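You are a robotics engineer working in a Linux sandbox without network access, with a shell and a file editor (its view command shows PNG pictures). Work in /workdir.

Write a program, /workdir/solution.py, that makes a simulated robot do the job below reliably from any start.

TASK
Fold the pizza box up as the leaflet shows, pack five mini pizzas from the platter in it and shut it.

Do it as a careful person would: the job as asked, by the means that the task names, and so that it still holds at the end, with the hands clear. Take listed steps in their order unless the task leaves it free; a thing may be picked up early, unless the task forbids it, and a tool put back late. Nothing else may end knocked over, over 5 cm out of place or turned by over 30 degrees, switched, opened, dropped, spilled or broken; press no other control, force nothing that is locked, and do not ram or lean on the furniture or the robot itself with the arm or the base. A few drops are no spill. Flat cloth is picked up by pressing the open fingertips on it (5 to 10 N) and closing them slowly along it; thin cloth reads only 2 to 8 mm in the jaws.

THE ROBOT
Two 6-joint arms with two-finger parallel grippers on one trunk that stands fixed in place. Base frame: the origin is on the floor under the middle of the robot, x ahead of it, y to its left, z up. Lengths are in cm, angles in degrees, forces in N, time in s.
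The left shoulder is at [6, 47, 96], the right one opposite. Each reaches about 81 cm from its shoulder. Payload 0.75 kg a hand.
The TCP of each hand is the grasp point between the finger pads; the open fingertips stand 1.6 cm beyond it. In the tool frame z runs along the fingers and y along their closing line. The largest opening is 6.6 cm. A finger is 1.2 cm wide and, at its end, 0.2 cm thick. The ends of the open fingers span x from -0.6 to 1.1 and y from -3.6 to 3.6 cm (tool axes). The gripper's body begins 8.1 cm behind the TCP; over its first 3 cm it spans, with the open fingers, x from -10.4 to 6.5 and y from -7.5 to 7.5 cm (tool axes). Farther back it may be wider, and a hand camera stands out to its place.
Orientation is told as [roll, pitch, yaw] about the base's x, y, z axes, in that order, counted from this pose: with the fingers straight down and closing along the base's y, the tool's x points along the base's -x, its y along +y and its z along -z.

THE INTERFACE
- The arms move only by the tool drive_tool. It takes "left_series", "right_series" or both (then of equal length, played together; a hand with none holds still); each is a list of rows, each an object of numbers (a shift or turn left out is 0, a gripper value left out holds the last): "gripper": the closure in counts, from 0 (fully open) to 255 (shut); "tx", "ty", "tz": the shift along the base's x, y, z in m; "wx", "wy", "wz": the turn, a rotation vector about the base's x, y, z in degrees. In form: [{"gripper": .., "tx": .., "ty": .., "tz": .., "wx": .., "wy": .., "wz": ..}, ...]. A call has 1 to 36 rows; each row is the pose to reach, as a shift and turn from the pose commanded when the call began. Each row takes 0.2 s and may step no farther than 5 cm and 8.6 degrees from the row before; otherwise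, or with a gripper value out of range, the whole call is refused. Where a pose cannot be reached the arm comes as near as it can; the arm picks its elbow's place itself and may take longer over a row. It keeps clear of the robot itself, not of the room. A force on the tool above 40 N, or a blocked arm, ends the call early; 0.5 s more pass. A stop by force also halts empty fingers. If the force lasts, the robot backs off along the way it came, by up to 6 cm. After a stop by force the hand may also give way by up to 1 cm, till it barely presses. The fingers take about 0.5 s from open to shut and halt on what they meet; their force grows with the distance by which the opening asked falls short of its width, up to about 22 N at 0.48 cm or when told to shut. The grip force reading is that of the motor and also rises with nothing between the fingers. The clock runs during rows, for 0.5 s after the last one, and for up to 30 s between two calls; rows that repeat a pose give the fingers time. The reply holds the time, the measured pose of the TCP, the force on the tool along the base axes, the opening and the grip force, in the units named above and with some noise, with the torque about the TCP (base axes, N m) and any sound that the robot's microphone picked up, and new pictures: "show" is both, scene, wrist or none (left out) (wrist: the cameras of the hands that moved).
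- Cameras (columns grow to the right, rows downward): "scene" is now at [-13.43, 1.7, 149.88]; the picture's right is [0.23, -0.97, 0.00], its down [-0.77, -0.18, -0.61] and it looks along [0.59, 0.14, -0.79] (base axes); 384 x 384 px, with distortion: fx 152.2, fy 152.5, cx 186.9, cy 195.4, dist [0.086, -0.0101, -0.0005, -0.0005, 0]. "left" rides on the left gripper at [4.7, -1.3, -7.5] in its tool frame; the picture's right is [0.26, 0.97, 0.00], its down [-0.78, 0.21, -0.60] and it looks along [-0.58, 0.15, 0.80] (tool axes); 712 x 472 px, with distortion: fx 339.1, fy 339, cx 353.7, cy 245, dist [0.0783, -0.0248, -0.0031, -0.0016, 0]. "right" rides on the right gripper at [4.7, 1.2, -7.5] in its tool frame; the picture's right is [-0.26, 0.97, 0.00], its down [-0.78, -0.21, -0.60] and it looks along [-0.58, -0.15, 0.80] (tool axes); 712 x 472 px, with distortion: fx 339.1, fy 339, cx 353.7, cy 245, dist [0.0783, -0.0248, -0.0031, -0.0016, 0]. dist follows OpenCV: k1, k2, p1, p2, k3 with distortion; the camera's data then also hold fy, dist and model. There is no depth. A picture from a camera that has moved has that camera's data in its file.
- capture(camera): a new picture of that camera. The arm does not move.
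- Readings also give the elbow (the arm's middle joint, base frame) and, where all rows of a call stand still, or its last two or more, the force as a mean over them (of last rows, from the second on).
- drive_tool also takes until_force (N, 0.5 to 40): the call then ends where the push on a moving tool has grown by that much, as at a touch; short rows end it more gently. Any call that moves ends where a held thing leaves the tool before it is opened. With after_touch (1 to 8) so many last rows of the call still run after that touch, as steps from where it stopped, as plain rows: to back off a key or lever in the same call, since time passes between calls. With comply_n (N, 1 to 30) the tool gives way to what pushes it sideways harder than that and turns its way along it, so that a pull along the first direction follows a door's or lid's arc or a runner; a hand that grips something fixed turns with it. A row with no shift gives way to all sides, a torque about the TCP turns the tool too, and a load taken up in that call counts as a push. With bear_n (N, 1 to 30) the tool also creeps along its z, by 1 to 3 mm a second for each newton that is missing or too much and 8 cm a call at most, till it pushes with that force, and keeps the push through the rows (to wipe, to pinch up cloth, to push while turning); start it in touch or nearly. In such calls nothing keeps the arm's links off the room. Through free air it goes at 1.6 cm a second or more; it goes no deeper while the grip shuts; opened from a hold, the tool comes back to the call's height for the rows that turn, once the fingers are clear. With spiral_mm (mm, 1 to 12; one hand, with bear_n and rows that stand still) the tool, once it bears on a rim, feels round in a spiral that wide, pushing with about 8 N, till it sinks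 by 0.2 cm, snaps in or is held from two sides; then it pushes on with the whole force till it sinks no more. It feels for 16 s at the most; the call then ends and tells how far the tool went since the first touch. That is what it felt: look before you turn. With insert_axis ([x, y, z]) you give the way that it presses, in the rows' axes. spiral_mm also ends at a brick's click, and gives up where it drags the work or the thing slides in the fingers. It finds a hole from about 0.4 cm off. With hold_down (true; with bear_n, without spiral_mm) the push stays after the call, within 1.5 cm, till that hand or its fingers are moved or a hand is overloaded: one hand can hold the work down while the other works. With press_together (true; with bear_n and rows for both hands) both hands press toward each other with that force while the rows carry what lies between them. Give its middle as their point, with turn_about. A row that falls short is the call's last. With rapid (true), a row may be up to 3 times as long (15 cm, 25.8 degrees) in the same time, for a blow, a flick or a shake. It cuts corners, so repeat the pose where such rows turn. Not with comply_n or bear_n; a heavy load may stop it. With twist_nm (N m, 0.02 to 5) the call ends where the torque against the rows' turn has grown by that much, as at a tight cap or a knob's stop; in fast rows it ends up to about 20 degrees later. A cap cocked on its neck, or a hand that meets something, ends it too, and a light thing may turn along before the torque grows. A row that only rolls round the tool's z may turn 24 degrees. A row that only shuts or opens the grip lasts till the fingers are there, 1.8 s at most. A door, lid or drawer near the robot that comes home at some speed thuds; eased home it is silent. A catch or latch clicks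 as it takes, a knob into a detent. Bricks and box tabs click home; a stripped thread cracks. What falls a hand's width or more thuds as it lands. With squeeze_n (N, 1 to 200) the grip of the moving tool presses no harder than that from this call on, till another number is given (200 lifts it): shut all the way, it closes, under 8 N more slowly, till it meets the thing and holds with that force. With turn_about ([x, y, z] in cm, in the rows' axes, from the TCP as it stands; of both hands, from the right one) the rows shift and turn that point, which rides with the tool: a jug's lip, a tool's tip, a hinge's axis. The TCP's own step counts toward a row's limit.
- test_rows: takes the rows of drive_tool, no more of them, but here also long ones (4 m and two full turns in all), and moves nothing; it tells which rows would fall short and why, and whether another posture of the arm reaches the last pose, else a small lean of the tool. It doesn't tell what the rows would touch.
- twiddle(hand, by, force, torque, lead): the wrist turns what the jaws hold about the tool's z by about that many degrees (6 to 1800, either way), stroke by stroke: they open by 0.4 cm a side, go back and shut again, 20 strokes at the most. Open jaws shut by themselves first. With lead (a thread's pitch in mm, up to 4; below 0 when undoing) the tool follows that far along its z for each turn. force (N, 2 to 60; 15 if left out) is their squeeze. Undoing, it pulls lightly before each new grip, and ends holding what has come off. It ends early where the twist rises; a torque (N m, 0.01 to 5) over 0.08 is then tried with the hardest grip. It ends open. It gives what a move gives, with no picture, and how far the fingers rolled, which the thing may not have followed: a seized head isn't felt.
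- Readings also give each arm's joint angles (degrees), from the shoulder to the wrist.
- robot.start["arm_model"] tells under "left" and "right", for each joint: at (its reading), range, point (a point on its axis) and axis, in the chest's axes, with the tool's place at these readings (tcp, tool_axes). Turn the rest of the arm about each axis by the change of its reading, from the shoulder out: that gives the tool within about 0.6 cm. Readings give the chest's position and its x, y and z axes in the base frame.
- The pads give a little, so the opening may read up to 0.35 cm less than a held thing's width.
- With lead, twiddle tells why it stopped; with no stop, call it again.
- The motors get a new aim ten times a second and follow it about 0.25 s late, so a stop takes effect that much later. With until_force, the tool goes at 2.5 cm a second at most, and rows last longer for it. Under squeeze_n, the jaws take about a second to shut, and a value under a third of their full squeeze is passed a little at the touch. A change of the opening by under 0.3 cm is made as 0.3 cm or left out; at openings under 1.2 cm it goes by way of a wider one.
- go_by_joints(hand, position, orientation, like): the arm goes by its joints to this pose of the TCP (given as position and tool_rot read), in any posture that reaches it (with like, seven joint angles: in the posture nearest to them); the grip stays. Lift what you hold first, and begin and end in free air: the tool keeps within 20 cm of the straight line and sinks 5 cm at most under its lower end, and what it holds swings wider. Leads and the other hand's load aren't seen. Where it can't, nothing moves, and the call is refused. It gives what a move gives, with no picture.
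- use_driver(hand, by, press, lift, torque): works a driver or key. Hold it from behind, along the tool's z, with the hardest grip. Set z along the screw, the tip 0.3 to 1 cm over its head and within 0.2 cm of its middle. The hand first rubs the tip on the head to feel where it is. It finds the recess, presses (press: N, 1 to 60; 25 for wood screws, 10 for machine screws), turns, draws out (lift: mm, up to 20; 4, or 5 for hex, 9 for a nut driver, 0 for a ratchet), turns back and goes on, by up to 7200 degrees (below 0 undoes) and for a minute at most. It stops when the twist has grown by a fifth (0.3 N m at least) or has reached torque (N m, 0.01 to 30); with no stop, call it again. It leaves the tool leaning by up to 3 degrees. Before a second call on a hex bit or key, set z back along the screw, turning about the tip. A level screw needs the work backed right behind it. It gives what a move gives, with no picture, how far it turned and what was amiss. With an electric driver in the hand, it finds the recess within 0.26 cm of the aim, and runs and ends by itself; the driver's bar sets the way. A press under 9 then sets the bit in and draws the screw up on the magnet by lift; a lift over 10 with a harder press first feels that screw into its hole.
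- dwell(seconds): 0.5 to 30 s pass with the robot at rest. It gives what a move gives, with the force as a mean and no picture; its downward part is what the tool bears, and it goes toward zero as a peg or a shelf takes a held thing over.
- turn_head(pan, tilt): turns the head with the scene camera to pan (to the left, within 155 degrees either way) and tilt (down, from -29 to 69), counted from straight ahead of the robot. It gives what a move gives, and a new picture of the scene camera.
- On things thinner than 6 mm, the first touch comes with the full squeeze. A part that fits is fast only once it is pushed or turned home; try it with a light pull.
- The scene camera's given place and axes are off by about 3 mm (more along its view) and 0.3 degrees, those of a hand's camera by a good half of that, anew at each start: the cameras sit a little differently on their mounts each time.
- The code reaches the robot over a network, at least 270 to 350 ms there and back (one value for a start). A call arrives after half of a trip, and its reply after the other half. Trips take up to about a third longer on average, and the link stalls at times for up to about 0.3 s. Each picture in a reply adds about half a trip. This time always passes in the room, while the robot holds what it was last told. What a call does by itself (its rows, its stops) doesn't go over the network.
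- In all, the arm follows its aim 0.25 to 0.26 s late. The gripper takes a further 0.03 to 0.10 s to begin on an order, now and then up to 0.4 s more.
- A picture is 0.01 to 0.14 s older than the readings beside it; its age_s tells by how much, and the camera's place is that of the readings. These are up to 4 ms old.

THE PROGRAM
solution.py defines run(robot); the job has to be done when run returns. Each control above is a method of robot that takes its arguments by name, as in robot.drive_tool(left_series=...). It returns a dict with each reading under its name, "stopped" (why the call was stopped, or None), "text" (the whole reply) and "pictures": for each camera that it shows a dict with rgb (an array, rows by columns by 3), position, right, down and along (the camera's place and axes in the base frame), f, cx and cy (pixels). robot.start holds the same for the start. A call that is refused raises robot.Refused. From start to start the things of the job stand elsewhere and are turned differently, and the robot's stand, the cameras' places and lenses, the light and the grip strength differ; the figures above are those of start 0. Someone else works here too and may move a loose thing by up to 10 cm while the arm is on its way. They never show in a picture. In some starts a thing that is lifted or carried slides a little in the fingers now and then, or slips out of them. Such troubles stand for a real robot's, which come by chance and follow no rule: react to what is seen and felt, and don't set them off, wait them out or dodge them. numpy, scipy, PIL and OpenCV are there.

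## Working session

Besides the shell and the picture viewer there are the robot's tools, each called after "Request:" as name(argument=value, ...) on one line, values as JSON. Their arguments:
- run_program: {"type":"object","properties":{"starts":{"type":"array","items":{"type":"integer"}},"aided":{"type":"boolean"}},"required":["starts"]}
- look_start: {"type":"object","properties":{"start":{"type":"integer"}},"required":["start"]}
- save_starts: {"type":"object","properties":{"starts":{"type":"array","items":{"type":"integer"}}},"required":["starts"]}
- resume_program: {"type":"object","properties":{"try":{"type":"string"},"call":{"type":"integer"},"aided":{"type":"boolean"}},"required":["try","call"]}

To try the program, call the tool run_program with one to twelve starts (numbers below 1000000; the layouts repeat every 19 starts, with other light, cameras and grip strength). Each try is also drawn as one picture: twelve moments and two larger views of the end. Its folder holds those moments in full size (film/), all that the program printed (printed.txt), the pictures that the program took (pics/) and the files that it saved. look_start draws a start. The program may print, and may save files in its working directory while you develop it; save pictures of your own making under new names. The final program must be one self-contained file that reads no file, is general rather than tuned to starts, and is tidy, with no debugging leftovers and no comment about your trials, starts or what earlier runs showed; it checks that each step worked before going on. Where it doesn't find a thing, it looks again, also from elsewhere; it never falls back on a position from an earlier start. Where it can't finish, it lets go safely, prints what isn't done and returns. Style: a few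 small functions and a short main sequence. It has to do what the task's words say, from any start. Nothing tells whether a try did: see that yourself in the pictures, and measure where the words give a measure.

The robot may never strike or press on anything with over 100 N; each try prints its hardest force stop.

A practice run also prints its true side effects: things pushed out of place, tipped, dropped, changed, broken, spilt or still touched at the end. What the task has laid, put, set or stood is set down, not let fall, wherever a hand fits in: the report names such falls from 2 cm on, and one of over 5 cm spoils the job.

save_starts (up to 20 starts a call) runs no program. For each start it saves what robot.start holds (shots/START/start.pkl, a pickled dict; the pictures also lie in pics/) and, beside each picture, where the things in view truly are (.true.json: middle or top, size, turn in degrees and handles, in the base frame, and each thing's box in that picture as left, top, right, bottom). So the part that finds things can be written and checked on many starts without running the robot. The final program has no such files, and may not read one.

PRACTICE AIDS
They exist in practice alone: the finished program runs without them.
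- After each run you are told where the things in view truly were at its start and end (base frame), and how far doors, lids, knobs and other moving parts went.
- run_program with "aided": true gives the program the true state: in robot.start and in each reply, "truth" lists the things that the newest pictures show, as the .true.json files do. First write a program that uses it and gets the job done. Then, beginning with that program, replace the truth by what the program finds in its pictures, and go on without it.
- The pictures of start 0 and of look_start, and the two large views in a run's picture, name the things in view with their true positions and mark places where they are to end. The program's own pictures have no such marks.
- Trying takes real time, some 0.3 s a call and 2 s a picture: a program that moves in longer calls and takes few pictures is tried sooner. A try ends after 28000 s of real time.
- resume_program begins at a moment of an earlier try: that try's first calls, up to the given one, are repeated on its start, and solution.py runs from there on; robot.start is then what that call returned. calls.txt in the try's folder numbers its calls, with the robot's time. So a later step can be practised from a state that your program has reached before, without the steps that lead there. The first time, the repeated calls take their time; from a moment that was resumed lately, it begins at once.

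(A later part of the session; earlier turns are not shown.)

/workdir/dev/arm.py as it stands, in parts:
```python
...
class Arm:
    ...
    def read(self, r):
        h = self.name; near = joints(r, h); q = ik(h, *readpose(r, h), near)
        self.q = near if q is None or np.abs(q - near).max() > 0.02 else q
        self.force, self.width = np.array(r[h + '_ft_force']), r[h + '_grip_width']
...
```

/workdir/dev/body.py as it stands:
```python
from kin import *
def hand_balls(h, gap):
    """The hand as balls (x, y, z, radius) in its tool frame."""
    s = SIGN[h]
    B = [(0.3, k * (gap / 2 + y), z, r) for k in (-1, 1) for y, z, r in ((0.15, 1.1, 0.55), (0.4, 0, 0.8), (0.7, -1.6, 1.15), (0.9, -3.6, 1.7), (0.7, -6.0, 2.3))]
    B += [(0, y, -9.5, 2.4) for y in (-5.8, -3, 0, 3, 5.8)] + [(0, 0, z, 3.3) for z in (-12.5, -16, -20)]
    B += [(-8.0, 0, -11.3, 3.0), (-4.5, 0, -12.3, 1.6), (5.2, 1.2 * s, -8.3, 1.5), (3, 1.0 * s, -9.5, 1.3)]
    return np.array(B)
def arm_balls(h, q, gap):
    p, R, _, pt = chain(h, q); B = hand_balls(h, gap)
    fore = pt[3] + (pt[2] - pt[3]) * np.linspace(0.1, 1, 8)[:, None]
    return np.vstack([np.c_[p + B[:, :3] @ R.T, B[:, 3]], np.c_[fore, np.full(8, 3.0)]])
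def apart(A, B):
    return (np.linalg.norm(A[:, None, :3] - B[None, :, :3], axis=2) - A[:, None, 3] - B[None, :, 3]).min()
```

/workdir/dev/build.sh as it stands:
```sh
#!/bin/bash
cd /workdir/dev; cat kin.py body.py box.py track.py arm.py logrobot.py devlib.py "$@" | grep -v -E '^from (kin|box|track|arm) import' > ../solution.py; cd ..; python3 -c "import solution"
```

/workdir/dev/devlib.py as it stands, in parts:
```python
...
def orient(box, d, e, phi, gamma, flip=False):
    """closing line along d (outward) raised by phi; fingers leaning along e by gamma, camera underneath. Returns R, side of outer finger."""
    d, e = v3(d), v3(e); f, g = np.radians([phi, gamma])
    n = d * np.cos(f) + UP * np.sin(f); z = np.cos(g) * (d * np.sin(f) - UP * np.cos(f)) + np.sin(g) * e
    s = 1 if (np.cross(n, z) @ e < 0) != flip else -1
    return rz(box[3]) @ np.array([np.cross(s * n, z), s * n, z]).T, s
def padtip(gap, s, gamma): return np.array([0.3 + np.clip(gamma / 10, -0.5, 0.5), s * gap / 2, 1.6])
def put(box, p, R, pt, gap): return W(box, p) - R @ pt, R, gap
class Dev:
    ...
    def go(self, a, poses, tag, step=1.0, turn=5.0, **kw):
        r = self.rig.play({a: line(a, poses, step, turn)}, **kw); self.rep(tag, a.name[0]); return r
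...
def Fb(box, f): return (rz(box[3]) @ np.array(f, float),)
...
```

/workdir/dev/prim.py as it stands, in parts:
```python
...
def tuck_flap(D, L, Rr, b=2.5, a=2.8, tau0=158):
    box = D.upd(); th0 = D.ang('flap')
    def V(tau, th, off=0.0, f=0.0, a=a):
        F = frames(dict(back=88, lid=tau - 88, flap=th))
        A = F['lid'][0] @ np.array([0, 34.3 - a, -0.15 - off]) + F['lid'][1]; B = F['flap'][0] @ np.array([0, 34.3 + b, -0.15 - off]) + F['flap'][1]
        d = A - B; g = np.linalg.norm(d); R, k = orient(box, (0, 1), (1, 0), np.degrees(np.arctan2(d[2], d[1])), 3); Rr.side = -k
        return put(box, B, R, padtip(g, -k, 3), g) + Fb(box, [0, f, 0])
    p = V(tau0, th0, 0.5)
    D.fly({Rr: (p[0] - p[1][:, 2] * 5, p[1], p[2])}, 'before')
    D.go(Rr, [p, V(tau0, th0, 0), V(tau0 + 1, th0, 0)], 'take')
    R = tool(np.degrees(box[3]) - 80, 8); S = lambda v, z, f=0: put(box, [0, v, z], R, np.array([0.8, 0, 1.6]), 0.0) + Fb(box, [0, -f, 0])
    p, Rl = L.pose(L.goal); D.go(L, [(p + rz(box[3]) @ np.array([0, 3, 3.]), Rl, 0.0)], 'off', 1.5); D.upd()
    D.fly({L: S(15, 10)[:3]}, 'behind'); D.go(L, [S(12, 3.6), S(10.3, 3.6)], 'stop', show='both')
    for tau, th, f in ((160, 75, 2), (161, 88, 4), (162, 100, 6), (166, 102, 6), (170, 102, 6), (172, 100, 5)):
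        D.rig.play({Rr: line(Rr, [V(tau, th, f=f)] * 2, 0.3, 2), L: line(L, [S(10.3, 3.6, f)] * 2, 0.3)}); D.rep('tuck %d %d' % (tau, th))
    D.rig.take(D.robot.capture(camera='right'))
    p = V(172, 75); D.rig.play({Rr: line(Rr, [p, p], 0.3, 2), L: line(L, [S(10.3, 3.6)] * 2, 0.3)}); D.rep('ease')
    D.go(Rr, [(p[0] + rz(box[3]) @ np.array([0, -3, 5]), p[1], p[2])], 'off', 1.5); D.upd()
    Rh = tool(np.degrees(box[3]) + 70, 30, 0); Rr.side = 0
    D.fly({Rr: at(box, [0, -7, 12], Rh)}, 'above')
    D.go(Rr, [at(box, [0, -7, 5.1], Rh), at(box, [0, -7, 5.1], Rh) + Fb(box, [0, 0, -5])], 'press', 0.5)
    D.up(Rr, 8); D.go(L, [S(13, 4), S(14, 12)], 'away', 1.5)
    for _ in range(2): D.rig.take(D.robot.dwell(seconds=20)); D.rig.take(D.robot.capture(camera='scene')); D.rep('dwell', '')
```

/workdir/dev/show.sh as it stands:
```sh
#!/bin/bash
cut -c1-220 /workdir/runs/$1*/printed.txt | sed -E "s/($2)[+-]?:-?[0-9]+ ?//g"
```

Request:
resume_program(try="032_start12", call=175, aided=true)

```text
start 12: the program crashed; ended at 707 s after 86 calls; force stops 0; side effects: pizza box lid is still touched; picture: runs/034_start12/film.png
truly, at the start (base frame, cm): pizza box middle [40.1, 6.6, 74.1], turned -1.0 degrees; mini pizza middle [35.9, -25.5, 76.0], turned -84.0 degrees; pizza box inside top [40.1, 6.8, 74.3], turned -1.0 degrees; mini pizza middle [43.7, -29.0, 76.0], turned 136.0 degrees; mini pizza middle [28.6, -31.5, 76.0], turned -14.0 degrees; mini pizza middle [44.2, -38.4, 76.0], turned 66.0 degrees; mini pizza middle [36.4, -35.0, 76.0], turned -154.0 degrees; pizza box left front ear middle [27.9, -5.9, 74.1], turned to -0.0 degrees (shut 90.0, open 0.0); pizza box left side middle [28.1, 6.8, 74.1], turned to 0.0 degrees (shut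 90.0, open 0.0); pizza box front wall middle [39.9, -6.0, 74.1], turned to -0.0 degrees (shut 90.0, open 0.0); pizza box wall top middle [39.9, -8.7, 74.1], turned to -0.0 degrees (shut 90.0, open 0.0); pizza box inner wall middle [39.9, -11.4, 74.1], turned to 0.0 degrees (shut 90.0, open 0.0); pizza box left back ear middle [28.3, 19.3, 74.1], turned to 0.0 degrees (shut 90.0, open 0.0); pizza box right front ear middle [52.0, -6.3, 74.1], turned to -0.0 degrees (shut 90.0, open 0.0); pizza box back wall middle [40.3, 19.2, 74.1], turned to -0.0 degrees (shut 90.0, open 0.0); pizza box right side middle [52.2, 6.4, 74.1], turned to 0.0 degrees (shut 90.0, open 0.0)
truly, at the end (base frame, cm): pizza box middle [39.5, -0.7, 74.1], turned -4.0 degrees; mini pizza middle [43.9, 4.0, 75.1], turned -61.0 degrees; pizza box inside top [39.5, -0.5, 74.3], turned -4.0 degrees; mini pizza middle [35.9, 4.7, 75.1], turned 170.0 degrees; mini pizza middle [39.4, -0.3, 75.1], turned 3.0 degrees; mini pizza middle [43.2, -5.1, 75.1], turned -117.0 degrees; mini pizza middle [35.0, -4.4, 75.1], turned 111.0 degrees; pizza box lid flap middle [38.8, -9.9, 85.7], turned to 53.1 degrees (shut 90.0, open 0.0); pizza box lid middle [39.6, 0.6, 82.8], turned to 65.8 degrees (shut 90.0, open 0.0); pizza box wall top middle [38.7, -10.5, 79.0], turned to 80.2 degrees (shut 90.0, open 0.0); pizza box left lid wing middle [30.4, 0.3, 81.2], turned to 90.8 degrees (shut 90.0, open 0.0); pizza box inner wall middle [38.8, -10.1, 76.7], turned to 98.8 degrees (shut 90.0, open 0.0); pizza box front wall middle [38.7, -10.8, 76.6], turned to 89.5 degrees (shut 90.0, open 0.0); pizza box right side middle [49.2, -1.4, 76.6], turned to 88.7 degrees (shut 90.0, open 0.0); pizza box left side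 middle [29.8, 0.1, 76.6], turned to 88.7 degrees (shut 90.0, open 0.0); platter middle [38.1, -31.1, 74.6], turned 66.0 degrees
truly, parts that move: pizza box left front ear turns from 90 (shut) to 0 (open) degrees: -0 at the start, -0 to -0 on the way, -0 at the end; pizza box left side turns from 90 (shut) to 0 (open) degrees: 0 at the start, 0 to 91.5 on the way, 88.7 at the end; pizza box front wall turns from 90 (shut) to 0 (open) degrees: -0 at the start, -0 to 89.8 on the way, 89.5 at the end; pizza box wall top turns from 90 (shut) to 0 (open) degrees: -0 at the start, -0 to 80.2 on the way, 80.2 at the end; pizza box inner wall turns from 90 (shut) to 0 (open) degrees: 0 at the start, 0 to 98.8 on the way, 98.8 at the end; pizza box left back ear turns from 90 (shut) to 0 (open) degrees: 0 at the start, 0 to 172 on the way, 89.1 at the end; pizza box right front ear turns from 90 (shut) to 0 (open) degrees: -0 at the start, -0 to -0 on the way, -0 at the end; pizza box back wall turns from 90 (shut) to 0 (open) degrees: -0 at the start, -0.1 to 90.5 on the way, 90.5 at the end
99 side+:89 side-:89 top:80 wing+:96
79 hold | r [  0.11 -10.01   5.23] e[ 0.11 -0.11  0.13] F[-2 -2 15] w0.0/0| box [-0.  -0.4  0.1] -1 t0 bear+:90 bear-:89 flap:53 front:90 inner:99 side+:89 side-:89 top:80
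80 above | l [-0.18 37.1  11.46] e[ 0.02 -0.01  0.02] F[0 0 2] w0.0/16| box [-0.  -0.4  0.1] -1 t0 flap:53 front:90 inner:99 lid:-2 side+:89 side-:89 top:80 wing+:96 wing-:91
81 behind | l [-0.12 32.72  6.48] e[0.08 0.11 0.05] F[ 5  1 -4] w0.0/17| box [-0.  -0.4  0.1] -1 t0 flap:54 front:90 inner:99 lid:-1 side+:89 side-:89 top:80 wing+:96 wing-:91
82 swing 70 | l [-0.15 18.95 20.41] e[ 0.05  0.22 -0.02] F[-4  2  0] w0.0/18| box [-0.  -0.4  0.1] -1 t0 flap:53 front:90 inner:99 lid:6 side+:89 side-:89 top:80 wing+:96 wing-:91
83 swing 100 | l [-0.18  8.76 20.64] e[ 0.02  0.22 -0.07] F[-5  5 -1] w0.0/17| box [-0.  -0.4  0.1] -1 t0 flap:53 front:90 inner:99 lid:8 side+:89 side-:89 top:80 wing+:96 wing-:91
84 swing 130 | l [ 0.2   0.91 17.2 ] e[0.24 0.39 0.  ] F[-4  5  0] w0.0/16| box [-0.  -0.4  0.2] -1 t0 flap:53 front:90 inner:99 lid:38 side+:89 side-:89 top:80 wing+:96 wing-:91
85 unhold | r [ -0.07 -19.92  11.8 ] e[-0.07  0.08 -0.2 ] F[ 5  3 -4] w0.0/0| box [-0.  -0.5  0.1] -1 t0 back:90 flap:53 front:90 inner:99 lid:38 top:80 wing+:96 wing-:91
86 swing 158 | l [ 0.27 -4.1  11.31] e[0.27 0.2  0.18] F[-4  5  3] w0.0/17| box [-0.  -0.7  0.1] 0 t0 flap:53 front:90 inner:99 lid:66 side+:89 side-:89 top:80 wing+:96 wing-:91
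MARK half 86
Traceback (most recent call last):
  File "solution.py", line 816, in run
    close(D, L, Rr); tuck_flap(D, L, Rr)
                     ~~~~~~~~~^^^^^^^^^^
  File "solution.py", line 788, in tuck_flap
    D.fly({Rr: (p[0] - p[1][:, 2] * 5, p[1], p[2])}, 'before')
    ~~~~~^^^^^^^^^^^^^^^^^^^^^^^^^^^^^^^^^^^^^^^^^^^^^^^^^^^^^
  File "solution.py", line 490, in fly
    r = self.rig.play({a: swing(a, self.must(a, p, R), g) for a, (p, R, g) in moves.items()}, **kw); self.rep(tag, ''.join(a.name[0] for a in moves)); return r
                                   ~~~~~~~~~^^^^^^^^^
  File "solution.py", line 493, in must
    if not inlim(q): raise Trouble('%s cannot reach %s' % (a.name, p))
                     ^^^^^^^^^^^^^^^^^^^^^^^^^^^^^^^^^^^^^^^^^^^^^^^^^
<run_path>.Trouble: right cannot reach [39.36 -8.02 92.1 ]
```

```bash
cd /workdir; dev/show.sh 034 'fear|front|top|inner|side|bear'
```

```text
   plan a 3.1 off 2.1 phi0 2 r 1.6794382718091525 end 151
1 above | l [12.8  25.9   7.61] e[-0.01 -0.09  0.12] F[-7  3  0] w6.5/0| box [-0.1 -0.5  0.2] -1 t0 flap:32 wing+:41 wing-:32
2 down | l [12.57 25.95  0.32] e[-0.2  -0.05 -0.17] F[-1  1 24] w6.4/0| box [-0.1 -0.5  0.2] -1 t0 flap:32 wing+:41 wing-:32
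3 squeeze | l [11.98 25.91  0.25] e[-0.29 -0.09 -0.23] F[12 -3 24] w5.8/3| box [-0.1 -0.5  0.2] -1 t0 flap:32 wing+:45 wing-:32
4 curl th151 phi26 g1.9 | l [ 7.2  25.92  0.94] e[-0.5  -0.08 -0.16] F[ 1  1 24] w1.4/2| box [-0.1 -0.5  0.2] -1 t0 flap:32 wing+:158 wing-:32
5 open | l [12.11 25.93  7.31] e[-0.04 -0.07  0.09] F[ 2 -1 -5] w6.5/0| box [-0.2 -0.6  0.1] -1 t0 flap:32 wing+:83 wing-:32
   rest wing+ 82.9
   plan a 4.5 off 1.3 phi0 24 r 2.492570471860534 end 178
6 above | l [10.83 25.99 10.1 ] e[-0.   -0.01  0.02] F[ 6 -3 -4] w6.5/0| box [-0.1 -0.5  0.1] -1 t0 flap:32 wing+:83 wing-:32
7 down | l [10.51 26.01  2.84] e[-0.23  0.01 -0.2 ] F[ 1  1 22] w6.3/0| box [-0.1 -0.5  0.2] -1 t0 flap:32 wing+:83 wing-:32
8 squeeze | l [10.03 25.98  2.52] e[-0.23 -0.02 -0.3 ] F[ 6 -2 26] w5.7/0| box [-0.1 -0.5  0.2] -1 t0 flap:32 wing+:86 wing-:32
9 curl th178 phi3 g2.0 | l [ 6.28 25.98  0.62] e[-0.35 -0.02  0.22] F[-2  3 25] w1.6/2| box [-0.1 -0.5  0.2] -1 t0 flap:32 wing+:172 wing-:32
10 open | l [10.89 25.94  6.76] e[-0.07 -0.06 -0.09] F[ 0  0 -4] w6.5/0| box [ 0.7 -0.1  0.1] -4 t0 flap:32 wing+:97 wing-:32
   rest wing+ 96.6
   plan a 2.6 off 2.2 phi0 -2 r None end 102
11 above | l [ 0.06 38.37  7.07] e[ 0.06 -0.04  0.07] F[ 8 -2 -3] w6.5/0| box [-0.  -0.5  0.1] -1 t0 flap:32 wing+:97 wing-:32
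12 down | l [-0.12 38.34 -0.01] e[-0.12 -0.04 -0.02] F[ 2  0 22] w6.5/0| box [-0.  -0.5  0.1] -1 t0 flap:32 wing+:97 wing-:32
13 squeeze | l [-0.18 37.75 -0.02] e[-0.18  0.01 -0.05] F[ 0  5 26] w5.8/0| box [-0.  -0.4  0.2] -1 t0 flap:32 wing+:97 wing-:32
14 curl th102 phi34 g3.8 | l [-0.18 34.58  2.17] e[-0.18 -0.12 -0.23] F[ 1  5 21] w3.3/0| box [-0.  -0.4  0.2] -1 t0 flap:105 wing+:97 wing-:32
15 open | l [ 0.11 37.1   8.18] e[ 0.11 -0.15  0.04] F[ 3 -2 -4] w6.6/0| box [ 0.1 -0.6  0.2] -1 t0 flap:53 wing+:96 wing-:32
   rest flap 52.9
   plan a 2.7 off 2.1 phi0 -2 r 1.6032463177632692 end 147
16 above | l [-13.12  25.81   7.05] e[ 0.06 -0.19  0.05] F[ 4 -3 -3] w6.6/0| box [-0.  -0.5  0.2] -1 t0 flap:53 wing+:96 wing-:32
17 down | l [-13.31  25.85   0.01] e[-0.12 -0.15  0.01] F[ 0 -1 23] w6.6/1| box [-0.  -0.5  0.2] -1 t0 flap:53 wing+:96 wing-:32
18 squeeze | l [-12.53  25.94   0.  ] e[-0.05 -0.06 -0.03] F[-5  0 23] w5.8/0| box [-0.  -0.5  0.2] -1 t0 flap:53 wing+:96 wing-:32
19 curl th147 phi30 g1.7 | l [-7.82 25.83  0.96] e[ 0.02 -0.17 -0.18] F[ 0 -3 24] w1.3/1| box [-0.  -0.5  0.2] -1 t0 flap:53 wing+:96 wing-:152
20 open | l [-11.99  25.8    7.75] e[ 0.25 -0.2   0.06] F[ 3 -2 -4] w6.5/0| box [ 0.4 -0.6  0.1] -2 t0 flap:53 wing+:96 wing-:78
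   rest wing- 78.3
   plan a 4.5 off 1.3 phi0 23 r 2.4916158019916086 end 178
21 above | l [-10.85  25.93   9.86] e[ 0.06 -0.07 -0.04] F[ 1  0 -4] w6.5/0| box [-0.  -0.5  0.1] -1 t0 flap:53 wing+:96 wing-:78
22 down | l [-10.88  25.94   2.7 ] e[-0.02 -0.06 -0.18] F[ 0 -1 22] w6.4/0| box [-0.  -0.5  0.2] -1 t0 flap:53 wing+:96 wing-:78
23 squeeze | l [-10.44  25.99   2.47] e[ 0.03 -0.01 -0.25] F[-6 -1 22] w5.8/0| box [-0.1 -0.5  0.2] -1 t0 flap:53 wing+:96 wing-:84
24 curl th178 phi2 g2.0 | l [-6.71 25.93  0.62] e[-0.02 -0.07  0.24] F[-3  0 35] w1.7/5| box [-0.1 -0.5  0.2] -1 t0 flap:53 wing+:96 wing-:172
25 open | l [-10.96  26.05   6.88] e[-0.01  0.05  0.04] F[ 0  0 -5] w6.5/0| box [-0.8 -0.   0.1] 2 t0 flap:53 wing+:96 wing-:96
   rest wing- 96.5
26 above | r [-0.1  -3.9   7.14] e[-0.1   0.1   0.14] F[-3 -6  2] w0.0/16| box [-0.8 -0.   0.1] 2 t0 flap:53 wing+:96 wing-:96
27 hold | r [-0.09 -3.94  0.52] e[-0.09  0.06  0.22] F[-1 -2 17] w0.0/16| box [-0.7  0.1  0.1] 2 t0 flap:53 wing+:96 wing-:96
28 above | l [-9.2  26.84  7.81] e[-0.05 -0.16  0.06] F[ 7 -3 -4] w3.5/0| box [-0.  -0.5  0.1] -1 t0 flap:53 wing-:96
29 grip | l [-9.37 26.98  1.68] e[-0.22 -0.02 -0.07] F[ 1 -1  3] w0.2/13| box [-0.  -0.5  0.1] -1 t0 flap:53 wing-:91
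30 raise 30 | l [-9.37 23.28  9.62] e[-0.23  0.09 -0.22] F[ 1 -1 -7] w0.2/9| box [-0.  -0.5  0.2] -1 t0 flap:53 lid:7 wing-:90
31 raise 60 | l [-9.3  16.66 14.94] e[-0.15  0.28 -0.17] F[-5  6 -2] w0.2/9| box [-0.  -0.5  0.2] -1 t0 flap:53 lid:8 wing-:90
32 raise 85 | l [-9.2   9.38 16.28] e[-0.05  0.1  -0.07] F[-8 10 -1] w0.2/9| box [-0.  -0.5  0.1] -1 t0 back:79 flap:53 lid:8 wing-:91
33 ease | l [-9.29 21.65 11.62] e[-0.14 -0.12  0.13] F[ 3 -3 -1] w0.2/9| box [-0.  -0.5  0.1] -1 t0 flap:53 lid:5 wing-:91
34 let go | l [-9.2  16.85 17.48] e[-0.05  0.09 -0.01] F[-4  5  0] w3.0/0| box [-0.  -0.5  0.1] -1 t0 back:21 wing-:91
35 unhold | r [ 0.47 -4.47  8.52] e[0.06 0.11 0.22] F[-1  1 -4] w0.0/16| box [-0.  -0.5  0.1] -1 t0 lid:-2 wing-:91
36 away | l [ 0.13 25.88 26.15] e[ 0.13 -0.12  0.15] F[ 3 -1 -2] w6.6/0| box [-0.  -0.5  0.1] -1 t0 back:21 flap:53 
37 above | r [-0.19 -1.76  7.99] e[-0.19  0.24 -0.01] F[-7 -9  0] w6.6/0| box [-0.  -0.5  0.1] -1 t0 back:21 flap:53 
38 press | r [-0.33 -2.05  0.47] e[-0.33 -0.05  0.17] F[-3 -4 18] w6.6/0| box [-0.  -0.5  0.1] -1 t0 back:21 flap:53 
39 drag | r [-4.92 -4.97  0.49] e[ 1.33 -0.26  0.19] F[ 9  8 12] w6.6/0| box [-3.9 -3.   0.1] -2 t0 back:20 flap:53 
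40 up | r [-6.2  -4.69  9.01] e[0.05 0.03 0.01] F[ 0  1 -2] w6.6/0| box [-4.1 -3.1  0.1] -2 t0 back:20 flap:53 
goal [38.    0.   73.88  0.  ] is [40.26  0.06 73.88 -0.04]
41 away | r [-0.04 -7.79 16.09] e[-0.04  0.21  0.09] F[ 1  2 -4] w6.6/0| box [-0.  -0.5  0.1] -1 t0 flap:53 lid:-2 wing+:96
MARK raised 41
43 above | r [ -3.29 -25.49  10.5 ] e[ 0.15  0.05 -0.  ] F[ 5  3 -2] w6.6/0| box [-0.  -0.5  0.1] -1 t0 flap:53 lid:-2 wing+:96 wing-:91
44 down | r [ -3.41 -25.6    1.6 ] e[ 0.02 -0.06  0.1 ] F[0 0 2] w6.6/0| box [-0.  -0.5  0.1] -1 t0 flap:53 lid:-2 wing+:96 wing-:91
45 grip | r [ -3.5  -25.59   1.48] e[-0.06 -0.06 -0.02] F[-1  0  0] w4.8/4| box [-0.  -0.5  0.1] -1 t0 flap:53 lid:-2 wing+:96 wing-:91
46 lift | r [ -3.44 -25.51  10.41] e[ 0.    0.03 -0.09] F[ 0  0 -6] w4.6/3| box [-0.  -0.5  0.1] -1 t0 flap:53 lid:-2 wing+:96 wing-:91
47 carry | r [4.08 4.57 9.46] e[-0.07  0.09 -0.14] F[ -7 -10   1] w4.6/3| box [-0.  -0.5  0.1] -1 t0 back:20 flap:53 
48 set | r [3.91 4.51 0.5 ] e[-0.24  0.04 -0.1 ] F[-7 -8  3] w4.6/3| box [-0.  -0.4  0.1] -1 t0 back:20 flap:53 
49 release | r [4.07 4.72 9.96] e[-0.09  0.25  0.36] F[ 1  1 -4] w6.1/0| box [-0.  -0.4  0.1] -1 t0 back:20 flap:53 
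50 above | r [  4.45 -28.56  10.42] e[ 0.02  0.15 -0.12] F[ 5  3 -3] w6.6/0| box [-0.  -0.4  0.1] -1 t0 flap:53 lid:-2 wing+:96 wing-:91
51 down | r [  4.5  -28.71   1.51] e[ 0.07 -0.   -0.02] F[1 1 2] w6.6/0| box [-0.  -0.4  0.1] -1 t0 flap:53 lid:-2 wing+:96 wing-:91
52 grip | r [  4.46 -28.74   1.43] e[ 0.03 -0.03 -0.1 ] F[1 1 4] w4.7/3| box [-0.  -0.4  0.1] -1 t0 flap:53 lid:-2 wing+:96 wing-:91
53 lift | r [  4.54 -28.67  10.57] e[0.11 0.04 0.04] F[ 1  0 -5] w4.6/3| box [-0.  -0.4  0.1] -1 t0 flap:53 lid:-2 wing+:96 wing-:91
54 carry | r [-4.38  4.37  9.7 ] e[-0.13 -0.06  0.07] F[-4 -8  0] w4.6/2| box [-0.  -0.5  0.1] -1 t0 back:20 flap:53 
55 set | r [-4.23  4.36  0.55] e[ 0.03 -0.08 -0.08] F[0 1 2] w4.6/3| box [-0.  -0.6  0.1] -1 t0 back:20 lid:-2 
56 release | r [-4.13  4.51  9.89] e[0.12 0.08 0.26] F[ 0  1 -4] w6.1/0| box [-0.6 -0.6  0.1] -2 t0 back:20 flap:53 
57 above | r [-10.61 -31.79  10.42] e[-0.1   0.18 -0.13] F[ 4  2 -1] w6.6/0| box [-0.6 -0.6  0.1] -2 t0 flap:53 lid:-2 wing+:96 wing-:91
58 down | r [-10.43 -31.92   1.77] e[0.09 0.05 0.23] F[1 1 1] w6.6/0| box [-0.6 -0.6  0.1] -2 t0 flap:53 lid:-2 wing+:96 wing-:91
59 grip | r [-10.42 -31.95   1.75] e[0.09 0.02 0.21] F[1 0 1] w4.6/2| box [-0.6 -0.6  0.1] -2 t0 flap:53 lid:-2 wing+:96 wing-:91
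60 lift | r [-10.51 -32.08  10.48] e[ 0.   -0.11 -0.07] F[-1  0 -6] w4.5/3| box [-0.6 -0.6  0.1] -2 t0 flap:53 lid:-2 wing+:96 wing-:91
61 carry | r [-0.04 -0.47  9.68] e[ 0.02 -0.09  0.04] F[-5 -8  0] w4.5/4| box [-0.  -0.5  0.1] -1 t0 back:20 flap:53 
62 set | r [-0.11 -0.38  0.76] e[-0.06 -0.    0.12] F[-1 -2  4] w4.5/3| box [-0.  -0.5  0.1] -1 t0 back:20 flap:53 
63 release | r [-0.1  -0.42  9.93] e[-0.05 -0.03  0.29] F[ 1  1 -4] w6.1/0| box [-0.  -0.5  0.1] -1 t0 back:20 flap:53 
64 above | r [ -1.38 -35.17  10.47] e[ 0.08 -0.15 -0.11] F[ 5  2 -2] w6.6/0| box [-0.  -0.5  0.1] -1 t0 flap:53 lid:-2 wing+:96 wing-:91
65 down | r [ -1.39 -35.17   1.65] e[ 0.07 -0.14  0.07] F[1 0 3] w6.6/0| box [-0.  -0.5  0.1] -1 t0 flap:53 lid:-2 wing+:96 wing-:91
66 grip | r [ -1.43 -35.13   1.6 ] e[ 0.03 -0.11  0.02] F[ 0 -1  4] w4.8/3| box [-0.  -0.5  0.1] -1 t0 flap:53 lid:-2 wing+:96 wing-:91
67 lift | r [ -1.49 -35.14  10.46] e[-0.03 -0.11 -0.12] F[ 0  0 -5] w4.6/3| box [-0.  -0.5  0.1] -1 t0 flap:53 lid:-2 wing+:96 wing-:91
68 carry | r [ 4.01 -5.04  9.74] e[-0.13 -0.03  0.06] F[-6 -7  0] w4.6/3| box [-0.  -0.5  0.1] -1 t0 back:20 flap:53 
69 set | r [ 3.92 -4.95  0.68] e[-0.22  0.06  0.  ] F[-1 -1  4] w4.6/3| box [-0.  -0.5  0.1] -1 t0 back:20 flap:53 
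70 release | r [ 4.04 -4.78  9.82] e[-0.1   0.24  0.14] F[ 0  1 -5] w6.1/0| box [-0.  -0.5  0.1] -1 t0 back:20 flap:53 
71 above | r [  6.47 -38.04  10.52] e[ 0.01 -0.11 -0.1 ] F[ 8  1 -1] w6.6/0| box [-0.  -0.5  0.1] -1 t0 flap:53 lid:-2 wing+:96 wing-:91
72 down | r [  6.44 -38.08   1.61] e[-0.01 -0.15 -0.  ] F[1 1 2] w6.6/0| box [-0.  -0.5  0.1] -1 t0 flap:53 lid:-2 wing+:96 wing-:91
73 grip | r [  6.3  -38.     1.46] e[-0.16 -0.07 -0.16] F[-2  0  4] w4.8/3| box [-0.  -0.5  0.1] -1 t0 flap:53 lid:-2 wing+:96 wing-:91
74 lift | r [  6.44 -37.98  10.61] e[-0.02 -0.05 -0.  ] F[-1  1 -4] w4.6/3| box [-0.  -0.5  0.1] -1 t0 flap:53 lid:-2 wing+:96 wing-:91
75 carry | r [-4.24 -4.95  9.78] e[0.03 0.1  0.06] F[-4 -7  0] w4.6/3| box [-0.  -0.5  0.1] -1 t0 back:20 flap:53 
76 set | r [-4.33 -5.05  0.65] e[-0.07 -0.   -0.07] F[0 2 2] w4.6/3| box [-0.  -0.5  0.1] -1 t0 back:20 flap:53 
77 release | r [-4.21 -4.97  9.9 ] e[0.05 0.07 0.18] F[ 0  0 -5] w6.0/0| box [-0.1 -0.6  0.1] -2 t0 back:20 flap:53 
[(array([4. , 5.1, 1.1]), 0), (array([-4.1,  5.1,  1.1]), 0), (array([-0.2,  0.4,  1.1]), 0), (array([ 4. , -4.1,  1.1]), 0), (array([-4.3, -4.1,  1.1]), 0)]
MARK packed 77
78 above | r [ -0.06 -10.1   10.1 ] e[-0.06 -0.2   0.1 ] F[ 4  3 -3] w0.0/0| box [-0.  -0.5  0.1] -1 t0 flap:53 wing+:96
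79 hold | r [  0.11 -10.01   5.23] e[ 0.11 -0.11  0.13] F[-2 -2 15] w0.0/0| box [-0.  -0.4  0.1] -1 t0 flap:53 
80 above | l [-0.18 37.1  11.46] e[ 0.02 -0.01  0.02] F[0 0 2] w0.0/16| box [-0.  -0.4  0.1] -1 t0 flap:53 lid:-2 wing+:96 wing-:91
81 behind | l [-0.12 32.72  6.48] e[0.08 0.11 0.05] F[ 5  1 -4] w0.0/17| box [-0.  -0.4  0.1] -1 t0 flap:54 lid:-1 wing+:96 wing-:91
82 swing 70 | l [-0.15 18.95 20.41] e[ 0.05  0.22 -0.02] F[-4  2  0] w0.0/18| box [-0.  -0.4  0.1] -1 t0 flap:53 lid:6 wing+:96 wing-:91
83 swing 100 | l [-0.18  8.76 20.64] e[ 0.02  0.22 -0.07] F[-5  5 -1] w0.0/17| box [-0.  -0.4  0.1] -1 t0 flap:53 lid:8 wing+:96 wing-:91
84 swing 130 | l [ 0.2   0.91 17.2 ] e[0.24 0.39 0.  ] F[-4  5  0] w0.0/16| box [-0.  -0.4  0.2] -1 t0 flap:53 lid:38 wing+:96 wing-:91
85 unhold | r [ -0.07 -19.92  11.8 ] e[-0.07  0.08 -0.2 ] F[ 5  3 -4] w0.0/0| box [-0.  -0.5  0.1] -1 t0 back:90 flap:53 lid:38 wing+:96 wing-:91
86 swing 158 | l [ 0.27 -4.1  11.31] e[0.27 0.2  0.18] F[-4  5  3] w0.0/17| box [-0.  -0.7  0.1] 0 t0 flap:53 lid:66 wing+:96 wing-:91
MARK half 86
Traceback (most recent call last):
  File "solution.py", line 816, in run
    close(D, L, Rr); tuck_flap(D, L, Rr)
                     ~~~~~~~~~^^^^^^^^^^
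  File "solution.py", line 788, in tuck_flap
    D.fly({Rr: (p[0] - p[1][:, 2] * 5, p[1], p[2])}, 'before')
    ~~~~~^^^^^^^^^^^^^^^^^^^^^^^^^^^^^^^^^^^^^^^^^^^^^^^^^^^^^
  File "solution.py", line 490, in fly
    r = self.rig.play({a: swing(a, self.must(a, p, R), g) for a, (p, R, g) in moves.items()}, **kw); self.rep(tag, ''.join(a.name[0] for a in moves)); return r
                                   ~~~~~~~~~^^^^^^^^^
  File "solution.py", line 493, in must
    if not inlim(q): raise Trouble('%s cannot reach %s' % (a.name, p))
                     ^^^^^^^^^^^^^^^^^^^^^^^^^^^^^^^^^^^^^^^^^^^^^^^^^
<run_path>.Trouble: right cannot reach [39.36 -8.02 92.1 ]
```

```bash
cd /workdir/dev; python3 - <<'E'
s=open('prim.py').read()
old=s[s.index("        A = F['lid'][0] @ np.array([0, 34.3 - a"):s.index("        return put(box, B, R, padtip(g, -k, 3), g)")]
s=s.replace(old,"""        B = F['flap'][0] @ np.array([0, 34.3 + b, -0.15 - off]) + F['flap'][1]
        g = 4.2; R, k = orient(box, (0, 1), (1, 0), 40, 3); Rr.side = -k
""")
s=s.replace("D.go(Rr, [p, V(tau0, th0, 0), V(tau0 + 1, th0, 0)], 'take')","D.go(Rr, [p, V(tau0, th0, 0), V(tau0, th0 + 10, 0)], 'take')")
open('prim.py','w').write(s)
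E
cat > exp25.py <<'E'
def run(robot):
    D = Dev(robot, 2000, '/workdir/runs/034_start12/half.pkl'); L, Rr, box = D.L, D.R, D.box
    tuck_flap(D, L, Rr)
E
./build.sh prim.py exp25.py
```

```text
(no output)
```

Request:
resume_program(try="034_start12", call=261, aided=true)

```text
start 12: the program ran to its end; ended at 792 s after 23 calls; force stops 0; side effects: pizza box flap is still touched; picture: runs/035_start12/film.png
truly, at the start (base frame, cm): pizza box middle [40.1, 6.6, 74.1], turned -1.0 degrees; mini pizza middle [35.9, -25.5, 76.0], turned -84.0 degrees; pizza box inside top [40.1, 6.8, 74.3], turned -1.0 degrees; mini pizza middle [43.7, -29.0, 76.0], turned 136.0 degrees; mini pizza middle [28.6, -31.5, 76.0], turned -14.0 degrees; mini pizza middle [44.2, -38.4, 76.0], turned 66.0 degrees; mini pizza middle [36.4, -35.0, 76.0], turned -154.0 degrees; pizza box left front ear middle [27.9, -5.9, 74.1], turned to -0.0 degrees (shut 90.0, open 0.0); pizza box left side middle [28.1, 6.8, 74.1], turned to 0.0 degrees (shut 90.0, open 0.0); pizza box front wall middle [39.9, -6.0, 74.1], turned to -0.0 degrees (shut 90.0, open 0.0); pizza box wall top middle [39.9, -8.7, 74.1], turned to -0.0 degrees (shut 90.0, open 0.0); pizza box inner wall middle [39.9, -11.4, 74.1], turned to 0.0 degrees (shut 90.0, open 0.0); pizza box left back ear middle [28.3, 19.3, 74.1], turned to 0.0 degrees (shut 90.0, open 0.0); pizza box right front ear middle [52.0, -6.3, 74.1], turned to -0.0 degrees (shut 90.0, open 0.0); pizza box back wall middle [40.3, 19.2, 74.1], turned to -0.0 degrees (shut 90.0, open 0.0); pizza box right side middle [52.2, 6.4, 74.1], turned to 0.0 degrees (shut 90.0, open 0.0)
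truly, at the end (base frame, cm): pizza box middle [37.1, -6.9, 74.1], turned 9.0 degrees; mini pizza middle [41.8, -10.7, 75.1], turned -103.0 degrees; pizza box lid flap middle [38.4, -15.5, 87.8], turned to 0.1 degrees (shut 90.0, open 0.0); pizza box wall top middle [38.6, -16.6, 79.0], turned to 80.4 degrees (shut 90.0, open 0.0); pizza box lid middle [36.8, -5.1, 82.9], turned to 70.9 degrees (shut 90.0, open 0.0); pizza box inner wall middle [38.6, -16.2, 76.7], turned to 98.6 degrees (shut 90.0, open 0.0); pizza box front wall middle [38.7, -16.9, 76.6], turned to 89.5 degrees (shut 90.0, open 0.0); pizza box back wall middle [35.4, 3.4, 76.6], turned to 84.6 degrees (shut 90.0, open 0.0); pizza box left lid wing middle [27.9, -7.6, 81.4], turned to 90.8 degrees (shut 90.0, open 0.0); pizza box right side middle [46.6, -5.3, 76.6], turned to 89.0 degrees (shut 90.0, open 0.0); pizza box left side middle [27.5, -8.4, 76.6], turned to 89.0 degrees (shut 90.0, open 0.0); platter middle [38.1, -31.1, 74.6], turned 66.0 degrees; leaflet middle [74.5, -1.2, 87.3], turned -96.0 degrees
truly, parts that move: pizza box left front ear turns from 90 (shut) to 0 (open) degrees: -0 at the start, -0 to -0 on the way, -0 at the end; pizza box left side turns from 90 (shut) to 0 (open) degrees: 0 at the start, 0 to 91.1 on the way, 89 at the end; pizza box front wall turns from 90 (shut) to 0 (open) degrees: -0 at the start, -0 to 89.8 on the way, 89.5 at the end; pizza box wall top turns from 90 (shut) to 0 (open) degrees: -0 at the start, -0 to 80.4 on the way, 80.4 at the end; pizza box inner wall turns from 90 (shut) to 0 (open) degrees: 0 at the start, 0 to 98.8 on the way, 98.6 at the end; pizza box left back ear turns from 90 (shut) to 0 (open) degrees: 0 at the start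, 0 to 0 on the way, 0 at the end; pizza box right front ear turns from 90 (shut) to 0 (open) degrees: -0 at the start, -0 to -0 on the way, -0 at the end; pizza box back wall turns from 90 (shut) to 0 (open) degrees: -0 at the start, -0.1 to 90.5 on the way, 84.6 at the end
2/1| box [ 0.3 -1.7  0.1] -2 t0 back:90 bear+:90 flap:112 front:90 inner:99 lid:68 side+:89 side-:89 top:80 wing+:96 wing-:91
8 tuck 162 100 | l [0.02 9.81 3.72] e[ 0.02 -0.49  0.12] F[ 1  5 -1] w0.0/17| r [-0.31 -8.36  8.64] e[-0.11  0.39  0.34] F[-3 -7  3] w4.2/2| box [-0.1 -2.3  0.1] -2 t0 back:90 bear+:90 flap:123 front:90 inner:99 lid:64 side+:89 side-:89 top:80 wing+:96 wing-:91
9 tuck 166 102 | l [-0.05  9.7   3.74] e[-0.06 -0.6   0.14] F[ 0  4 -2] w0.0/16| r [-0.46 -8.33  7.27] e[-0.26  0.58  0.34] F[ 0 -3  6] w4.3/4| box [-0.2 -2.4  0.1] -2 t0 back:90 bear+:90 flap:127 front:90 inner:99 lid:69 side+:89 side-:89 top:80 wing+:96 wing-:91
10 tuck 170 102 | l [-0.05  9.69  3.74] e[-0.05 -0.61  0.14] F[-1  4 -3] w0.0/17| r [-0.48 -8.37  6.05] e[-0.28  0.63  0.45] F[ 0 -3  5] w4.3/3| box [-0.2 -2.4  0.1] -2 t0 back:90 bear+:90 flap:132 front:90 inner:99 lid:74 side+:89 side-:89 top:80 wing+:96 wing-:91
11 tuck 172 100 | l [-0.03  9.69  3.74] e[-0.03 -0.61  0.14] F[2 1 1] w0.0/17| r [-0.47 -8.52  5.33] e[-0.27  0.57  0.38] F[ 0 -2  4] w4.2/3| box [-0.2 -2.4  0.1] -2 t0 back:90 bear+:90 flap:133 front:90 inner:99 lid:77 side+:89 side-:89 top:80 wing+:96 wing-:91
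13 ease | l [ 0.03 10.29  3.58] e[ 0.03 -0.01 -0.02] F[ 0 -1  1] w0.0/17| r [-0.46 -9.85  5.46] e[-0.26  0.31  0.26] F[5 5 0] w4.3/2| box [-0.3 -3.5  0.1] -2 t0 back:90 flap:132 front:90 inner:99 lid:76 side+:89 side-:89 top:80 wing-:91
14 off | r [ -0.34 -13.05  10.28] e[-0.14  0.09  0.06] F[ 6  5 -4] w4.2/2| box [-0.3 -7.3  0.1] -1 t0 back:87 flap:116 front:90 inner:99 lid:62 side+:89 side-:89 top:80 wing-:91
(left)
16 above | r [-0.04 -7.12 11.74] e[-0.04 -0.12 -0.26] F[ 6  4 -2] w0.0/12| box [-2.  -0.3  0.1] 12 t0 back:85 flap:78 front:90 inner:99 lid:75 side+:89 side-:89 top:80 wing-:91
17 press | r [ 0.18 -6.68  5.55] e[0.18 0.31 0.45] F[-1  0 13] w0.0/12| box [-1.7  0.1  0.1] 12 t0 back:89 flap:-15 front:89 inner:99 lid:90 side+:89 side-:89 top:80 wing-:91
18 up | r [-0.06 -6.91 12.86] e[-0.06  0.09 -0.24] F[ 0  0 -4] w0.0/12| box [-1.8 -0.1  0.1] 12 t0 back:85 front:90 inner:99 lid:73 side+:89 side-:89 top:80 wing-:91
19 away | l [-0.02 14.01 11.77] e[-0.02  0.01 -0.23] F[ 1  0 -4] w0.0/17| box [-1.8 -0.1  0.1] 12 t0 back:85 front:90 inner:99 lid:72 side+:89 side-:89 top:80 wing-:91
21 dwell | box [-1.8 -0.1  0.1] 12 t0 back:85 front:90 inner:99 lid:71 side+:89 side-:89 top:80 wing-:91
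23 dwell | box [-1.8 -0.1  0.1] 12 t0 back:85 front:90 inner:99 lid:71 side+:89 side-:89 top:80 wing-:91
```

```bash
cd /workdir; dev/show.sh 035 'fear|front|top|inner|side|wing'
```

```text
1 before | r [ -0.46 -13.56  15.07] e[ 0.01 -0.1  -0.05] F[-4 -3  0] w4.2/0| box [-0.  -0.5  0.1] -1 t0 flap:53 lid:66 
2 take | r [-0.06 -9.86 10.59] e[ 0.14 -0.1   0.09] F[-5 -4  3] w4.2/0| box [-0.  -0.5  0.1] -1 t0 flap:63 lid:70 
3 off | l [-0.08 -1.18 14.13] e[ 0.01 -0.08 -0.01] F[ 6 -6 -2] w0.0/17| box [-0.  -0.4  0.1] -1 t0 flap:61 lid:71 
4 behind | l [ 0.04 15.07 10.05] e[0.03 0.07 0.05] F[ 6 -5 -3] w0.0/17| box [-0.  -0.5  0.1] -1 t0 back:87 bear+:90 flap:61 lid:71 
5 stop | l [ 0.53 11.13  3.7 ] e[0.53 0.83 0.1 ] F[-7 11  5] w0.0/17| box [ 0.3 -0.9  0.1] -3 t0 back:90 bear+:90 flap:77 lid:66 
6 tuck 160 75 | l [ 0.63 10.8   3.73] e[0.63 0.5  0.13] F[-5  9  2] w0.0/17| r [ 0.23 -9.7   9.68] e[ 0.43 -0.11  0.25] F[-2 -6  3] w4.2/1| box [ 0.4 -1.2  0.1] -3 t0 back:90 bear+:90 flap:93 lid:67 sid
7 tuck 161 88 | l [ 0.43 10.36  3.71] e[0.43 0.07 0.11] F[1 4 0] w0.0/17| r [ 0.21 -9.33  9.  ] e[ 0.41 -0.15  0.2 ] F[-4 -8  4] w4.2/1| box [ 0.3 -1.7  0.1] -2 t0 back:90 bear+:90 flap:112 lid:68 side+
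8 tuck 162 100 | l [0.02 9.81 3.72] e[ 0.02 -0.49  0.12] F[ 1  5 -1] w0.0/17| r [-0.31 -8.36  8.64] e[-0.11  0.39  0.34] F[-3 -7  3] w4.2/2| box [-0.1 -2.3  0.1] -2 t0 back:90 bear+:90 flap:123 lid:64 s
9 tuck 166 102 | l [-0.05  9.7   3.74] e[-0.06 -0.6   0.14] F[ 0  4 -2] w0.0/16| r [-0.46 -8.33  7.27] e[-0.26  0.58  0.34] F[ 0 -3  6] w4.3/4| box [-0.2 -2.4  0.1] -2 t0 back:90 bear+:90 flap:127 lid:6
10 tuck 170 102 | l [-0.05  9.69  3.74] e[-0.05 -0.61  0.14] F[-1  4 -3] w0.0/17| r [-0.48 -8.37  6.05] e[-0.28  0.63  0.45] F[ 0 -3  5] w4.3/3| box [-0.2 -2.4  0.1] -2 t0 back:90 bear+:90 flap:132 lid:
11 tuck 172 100 | l [-0.03  9.69  3.74] e[-0.03 -0.61  0.14] F[2 1 1] w0.0/17| r [-0.47 -8.52  5.33] e[-0.27  0.57  0.38] F[ 0 -2  4] w4.2/3| box [-0.2 -2.4  0.1] -2 t0 back:90 bear+:90 flap:133 lid:77 
13 ease | l [ 0.03 10.29  3.58] e[ 0.03 -0.01 -0.02] F[ 0 -1  1] w0.0/17| r [-0.46 -9.85  5.46] e[-0.26  0.31  0.26] F[5 5 0] w4.3/2| box [-0.3 -3.5  0.1] -2 t0 back:90 flap:132 lid:76 
14 off | r [ -0.34 -13.05  10.28] e[-0.14  0.09  0.06] F[ 6  5 -4] w4.2/2| box [-0.3 -7.3  0.1] -1 t0 back:87 flap:116 lid:62 
(left)
16 above | r [-0.04 -7.12 11.74] e[-0.04 -0.12 -0.26] F[ 6  4 -2] w0.0/12| box [-2.  -0.3  0.1] 12 t0 back:85 flap:78 lid:75 
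17 press | r [ 0.18 -6.68  5.55] e[0.18 0.31 0.45] F[-1  0 13] w0.0/12| box [-1.7  0.1  0.1] 12 t0 back:89 flap:-15 lid:90 
18 up | r [-0.06 -6.91 12.86] e[-0.06  0.09 -0.24] F[ 0  0 -4] w0.0/12| box [-1.8 -0.1  0.1] 12 t0 back:85 lid:73 
19 away | l [-0.02 14.01 11.77] e[-0.02  0.01 -0.23] F[ 1  0 -4] w0.0/17| box [-1.8 -0.1  0.1] 12 t0 back:85 lid:72 
21 dwell | box [-1.8 -0.1  0.1] 12 t0 back:85 lid:71 
23 dwell | box [-1.8 -0.1  0.1] 12 t0 back:85 lid:71 
```

```bash
cd /workdir/dev; python3 - <<'E'
s=open('prim.py').read()
s=s.replace("g = 4.2; R, k = orient(box, (0, 1), (1, 0), 40, 3)","g = 5.5; R, k = orient(box, (0, 1), (1, 0), 40, 3)")
s=s.replace("put(box, [0, v, z], R, np.array([0.8, 0, 1.6]), 0.0) + Fb(box, [0, -f, 0])","put(box, [0, v, z], R, np.array([-0.25, 0, 1.6]), 0.0) + Fb(box, [0, -f, 0])")
s=s.replace("S(12, 3.6), S(10.3, 3.6)], 'stop'","S(12, 3.6), S(10.5, 3.6)], 'stop'").replace("S(10.3, 3.6","S(10.5, 3.6")
s=s.replace("((160, 75, 2), (161, 88, 4), (162, 100, 6), (166, 102, 6), (170, 102, 6), (172, 100, 5))","((160, 75, 1), (161, 88, 2), (162, 100, 3), (166, 102, 3), (170, 102, 3), (173, 100, 3))").replace("V(172, 75)","V(173, 75)")
open('prim.py','w').write(s)
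E
./build.sh prim.py exp25.py
```

```text
(no output)
```

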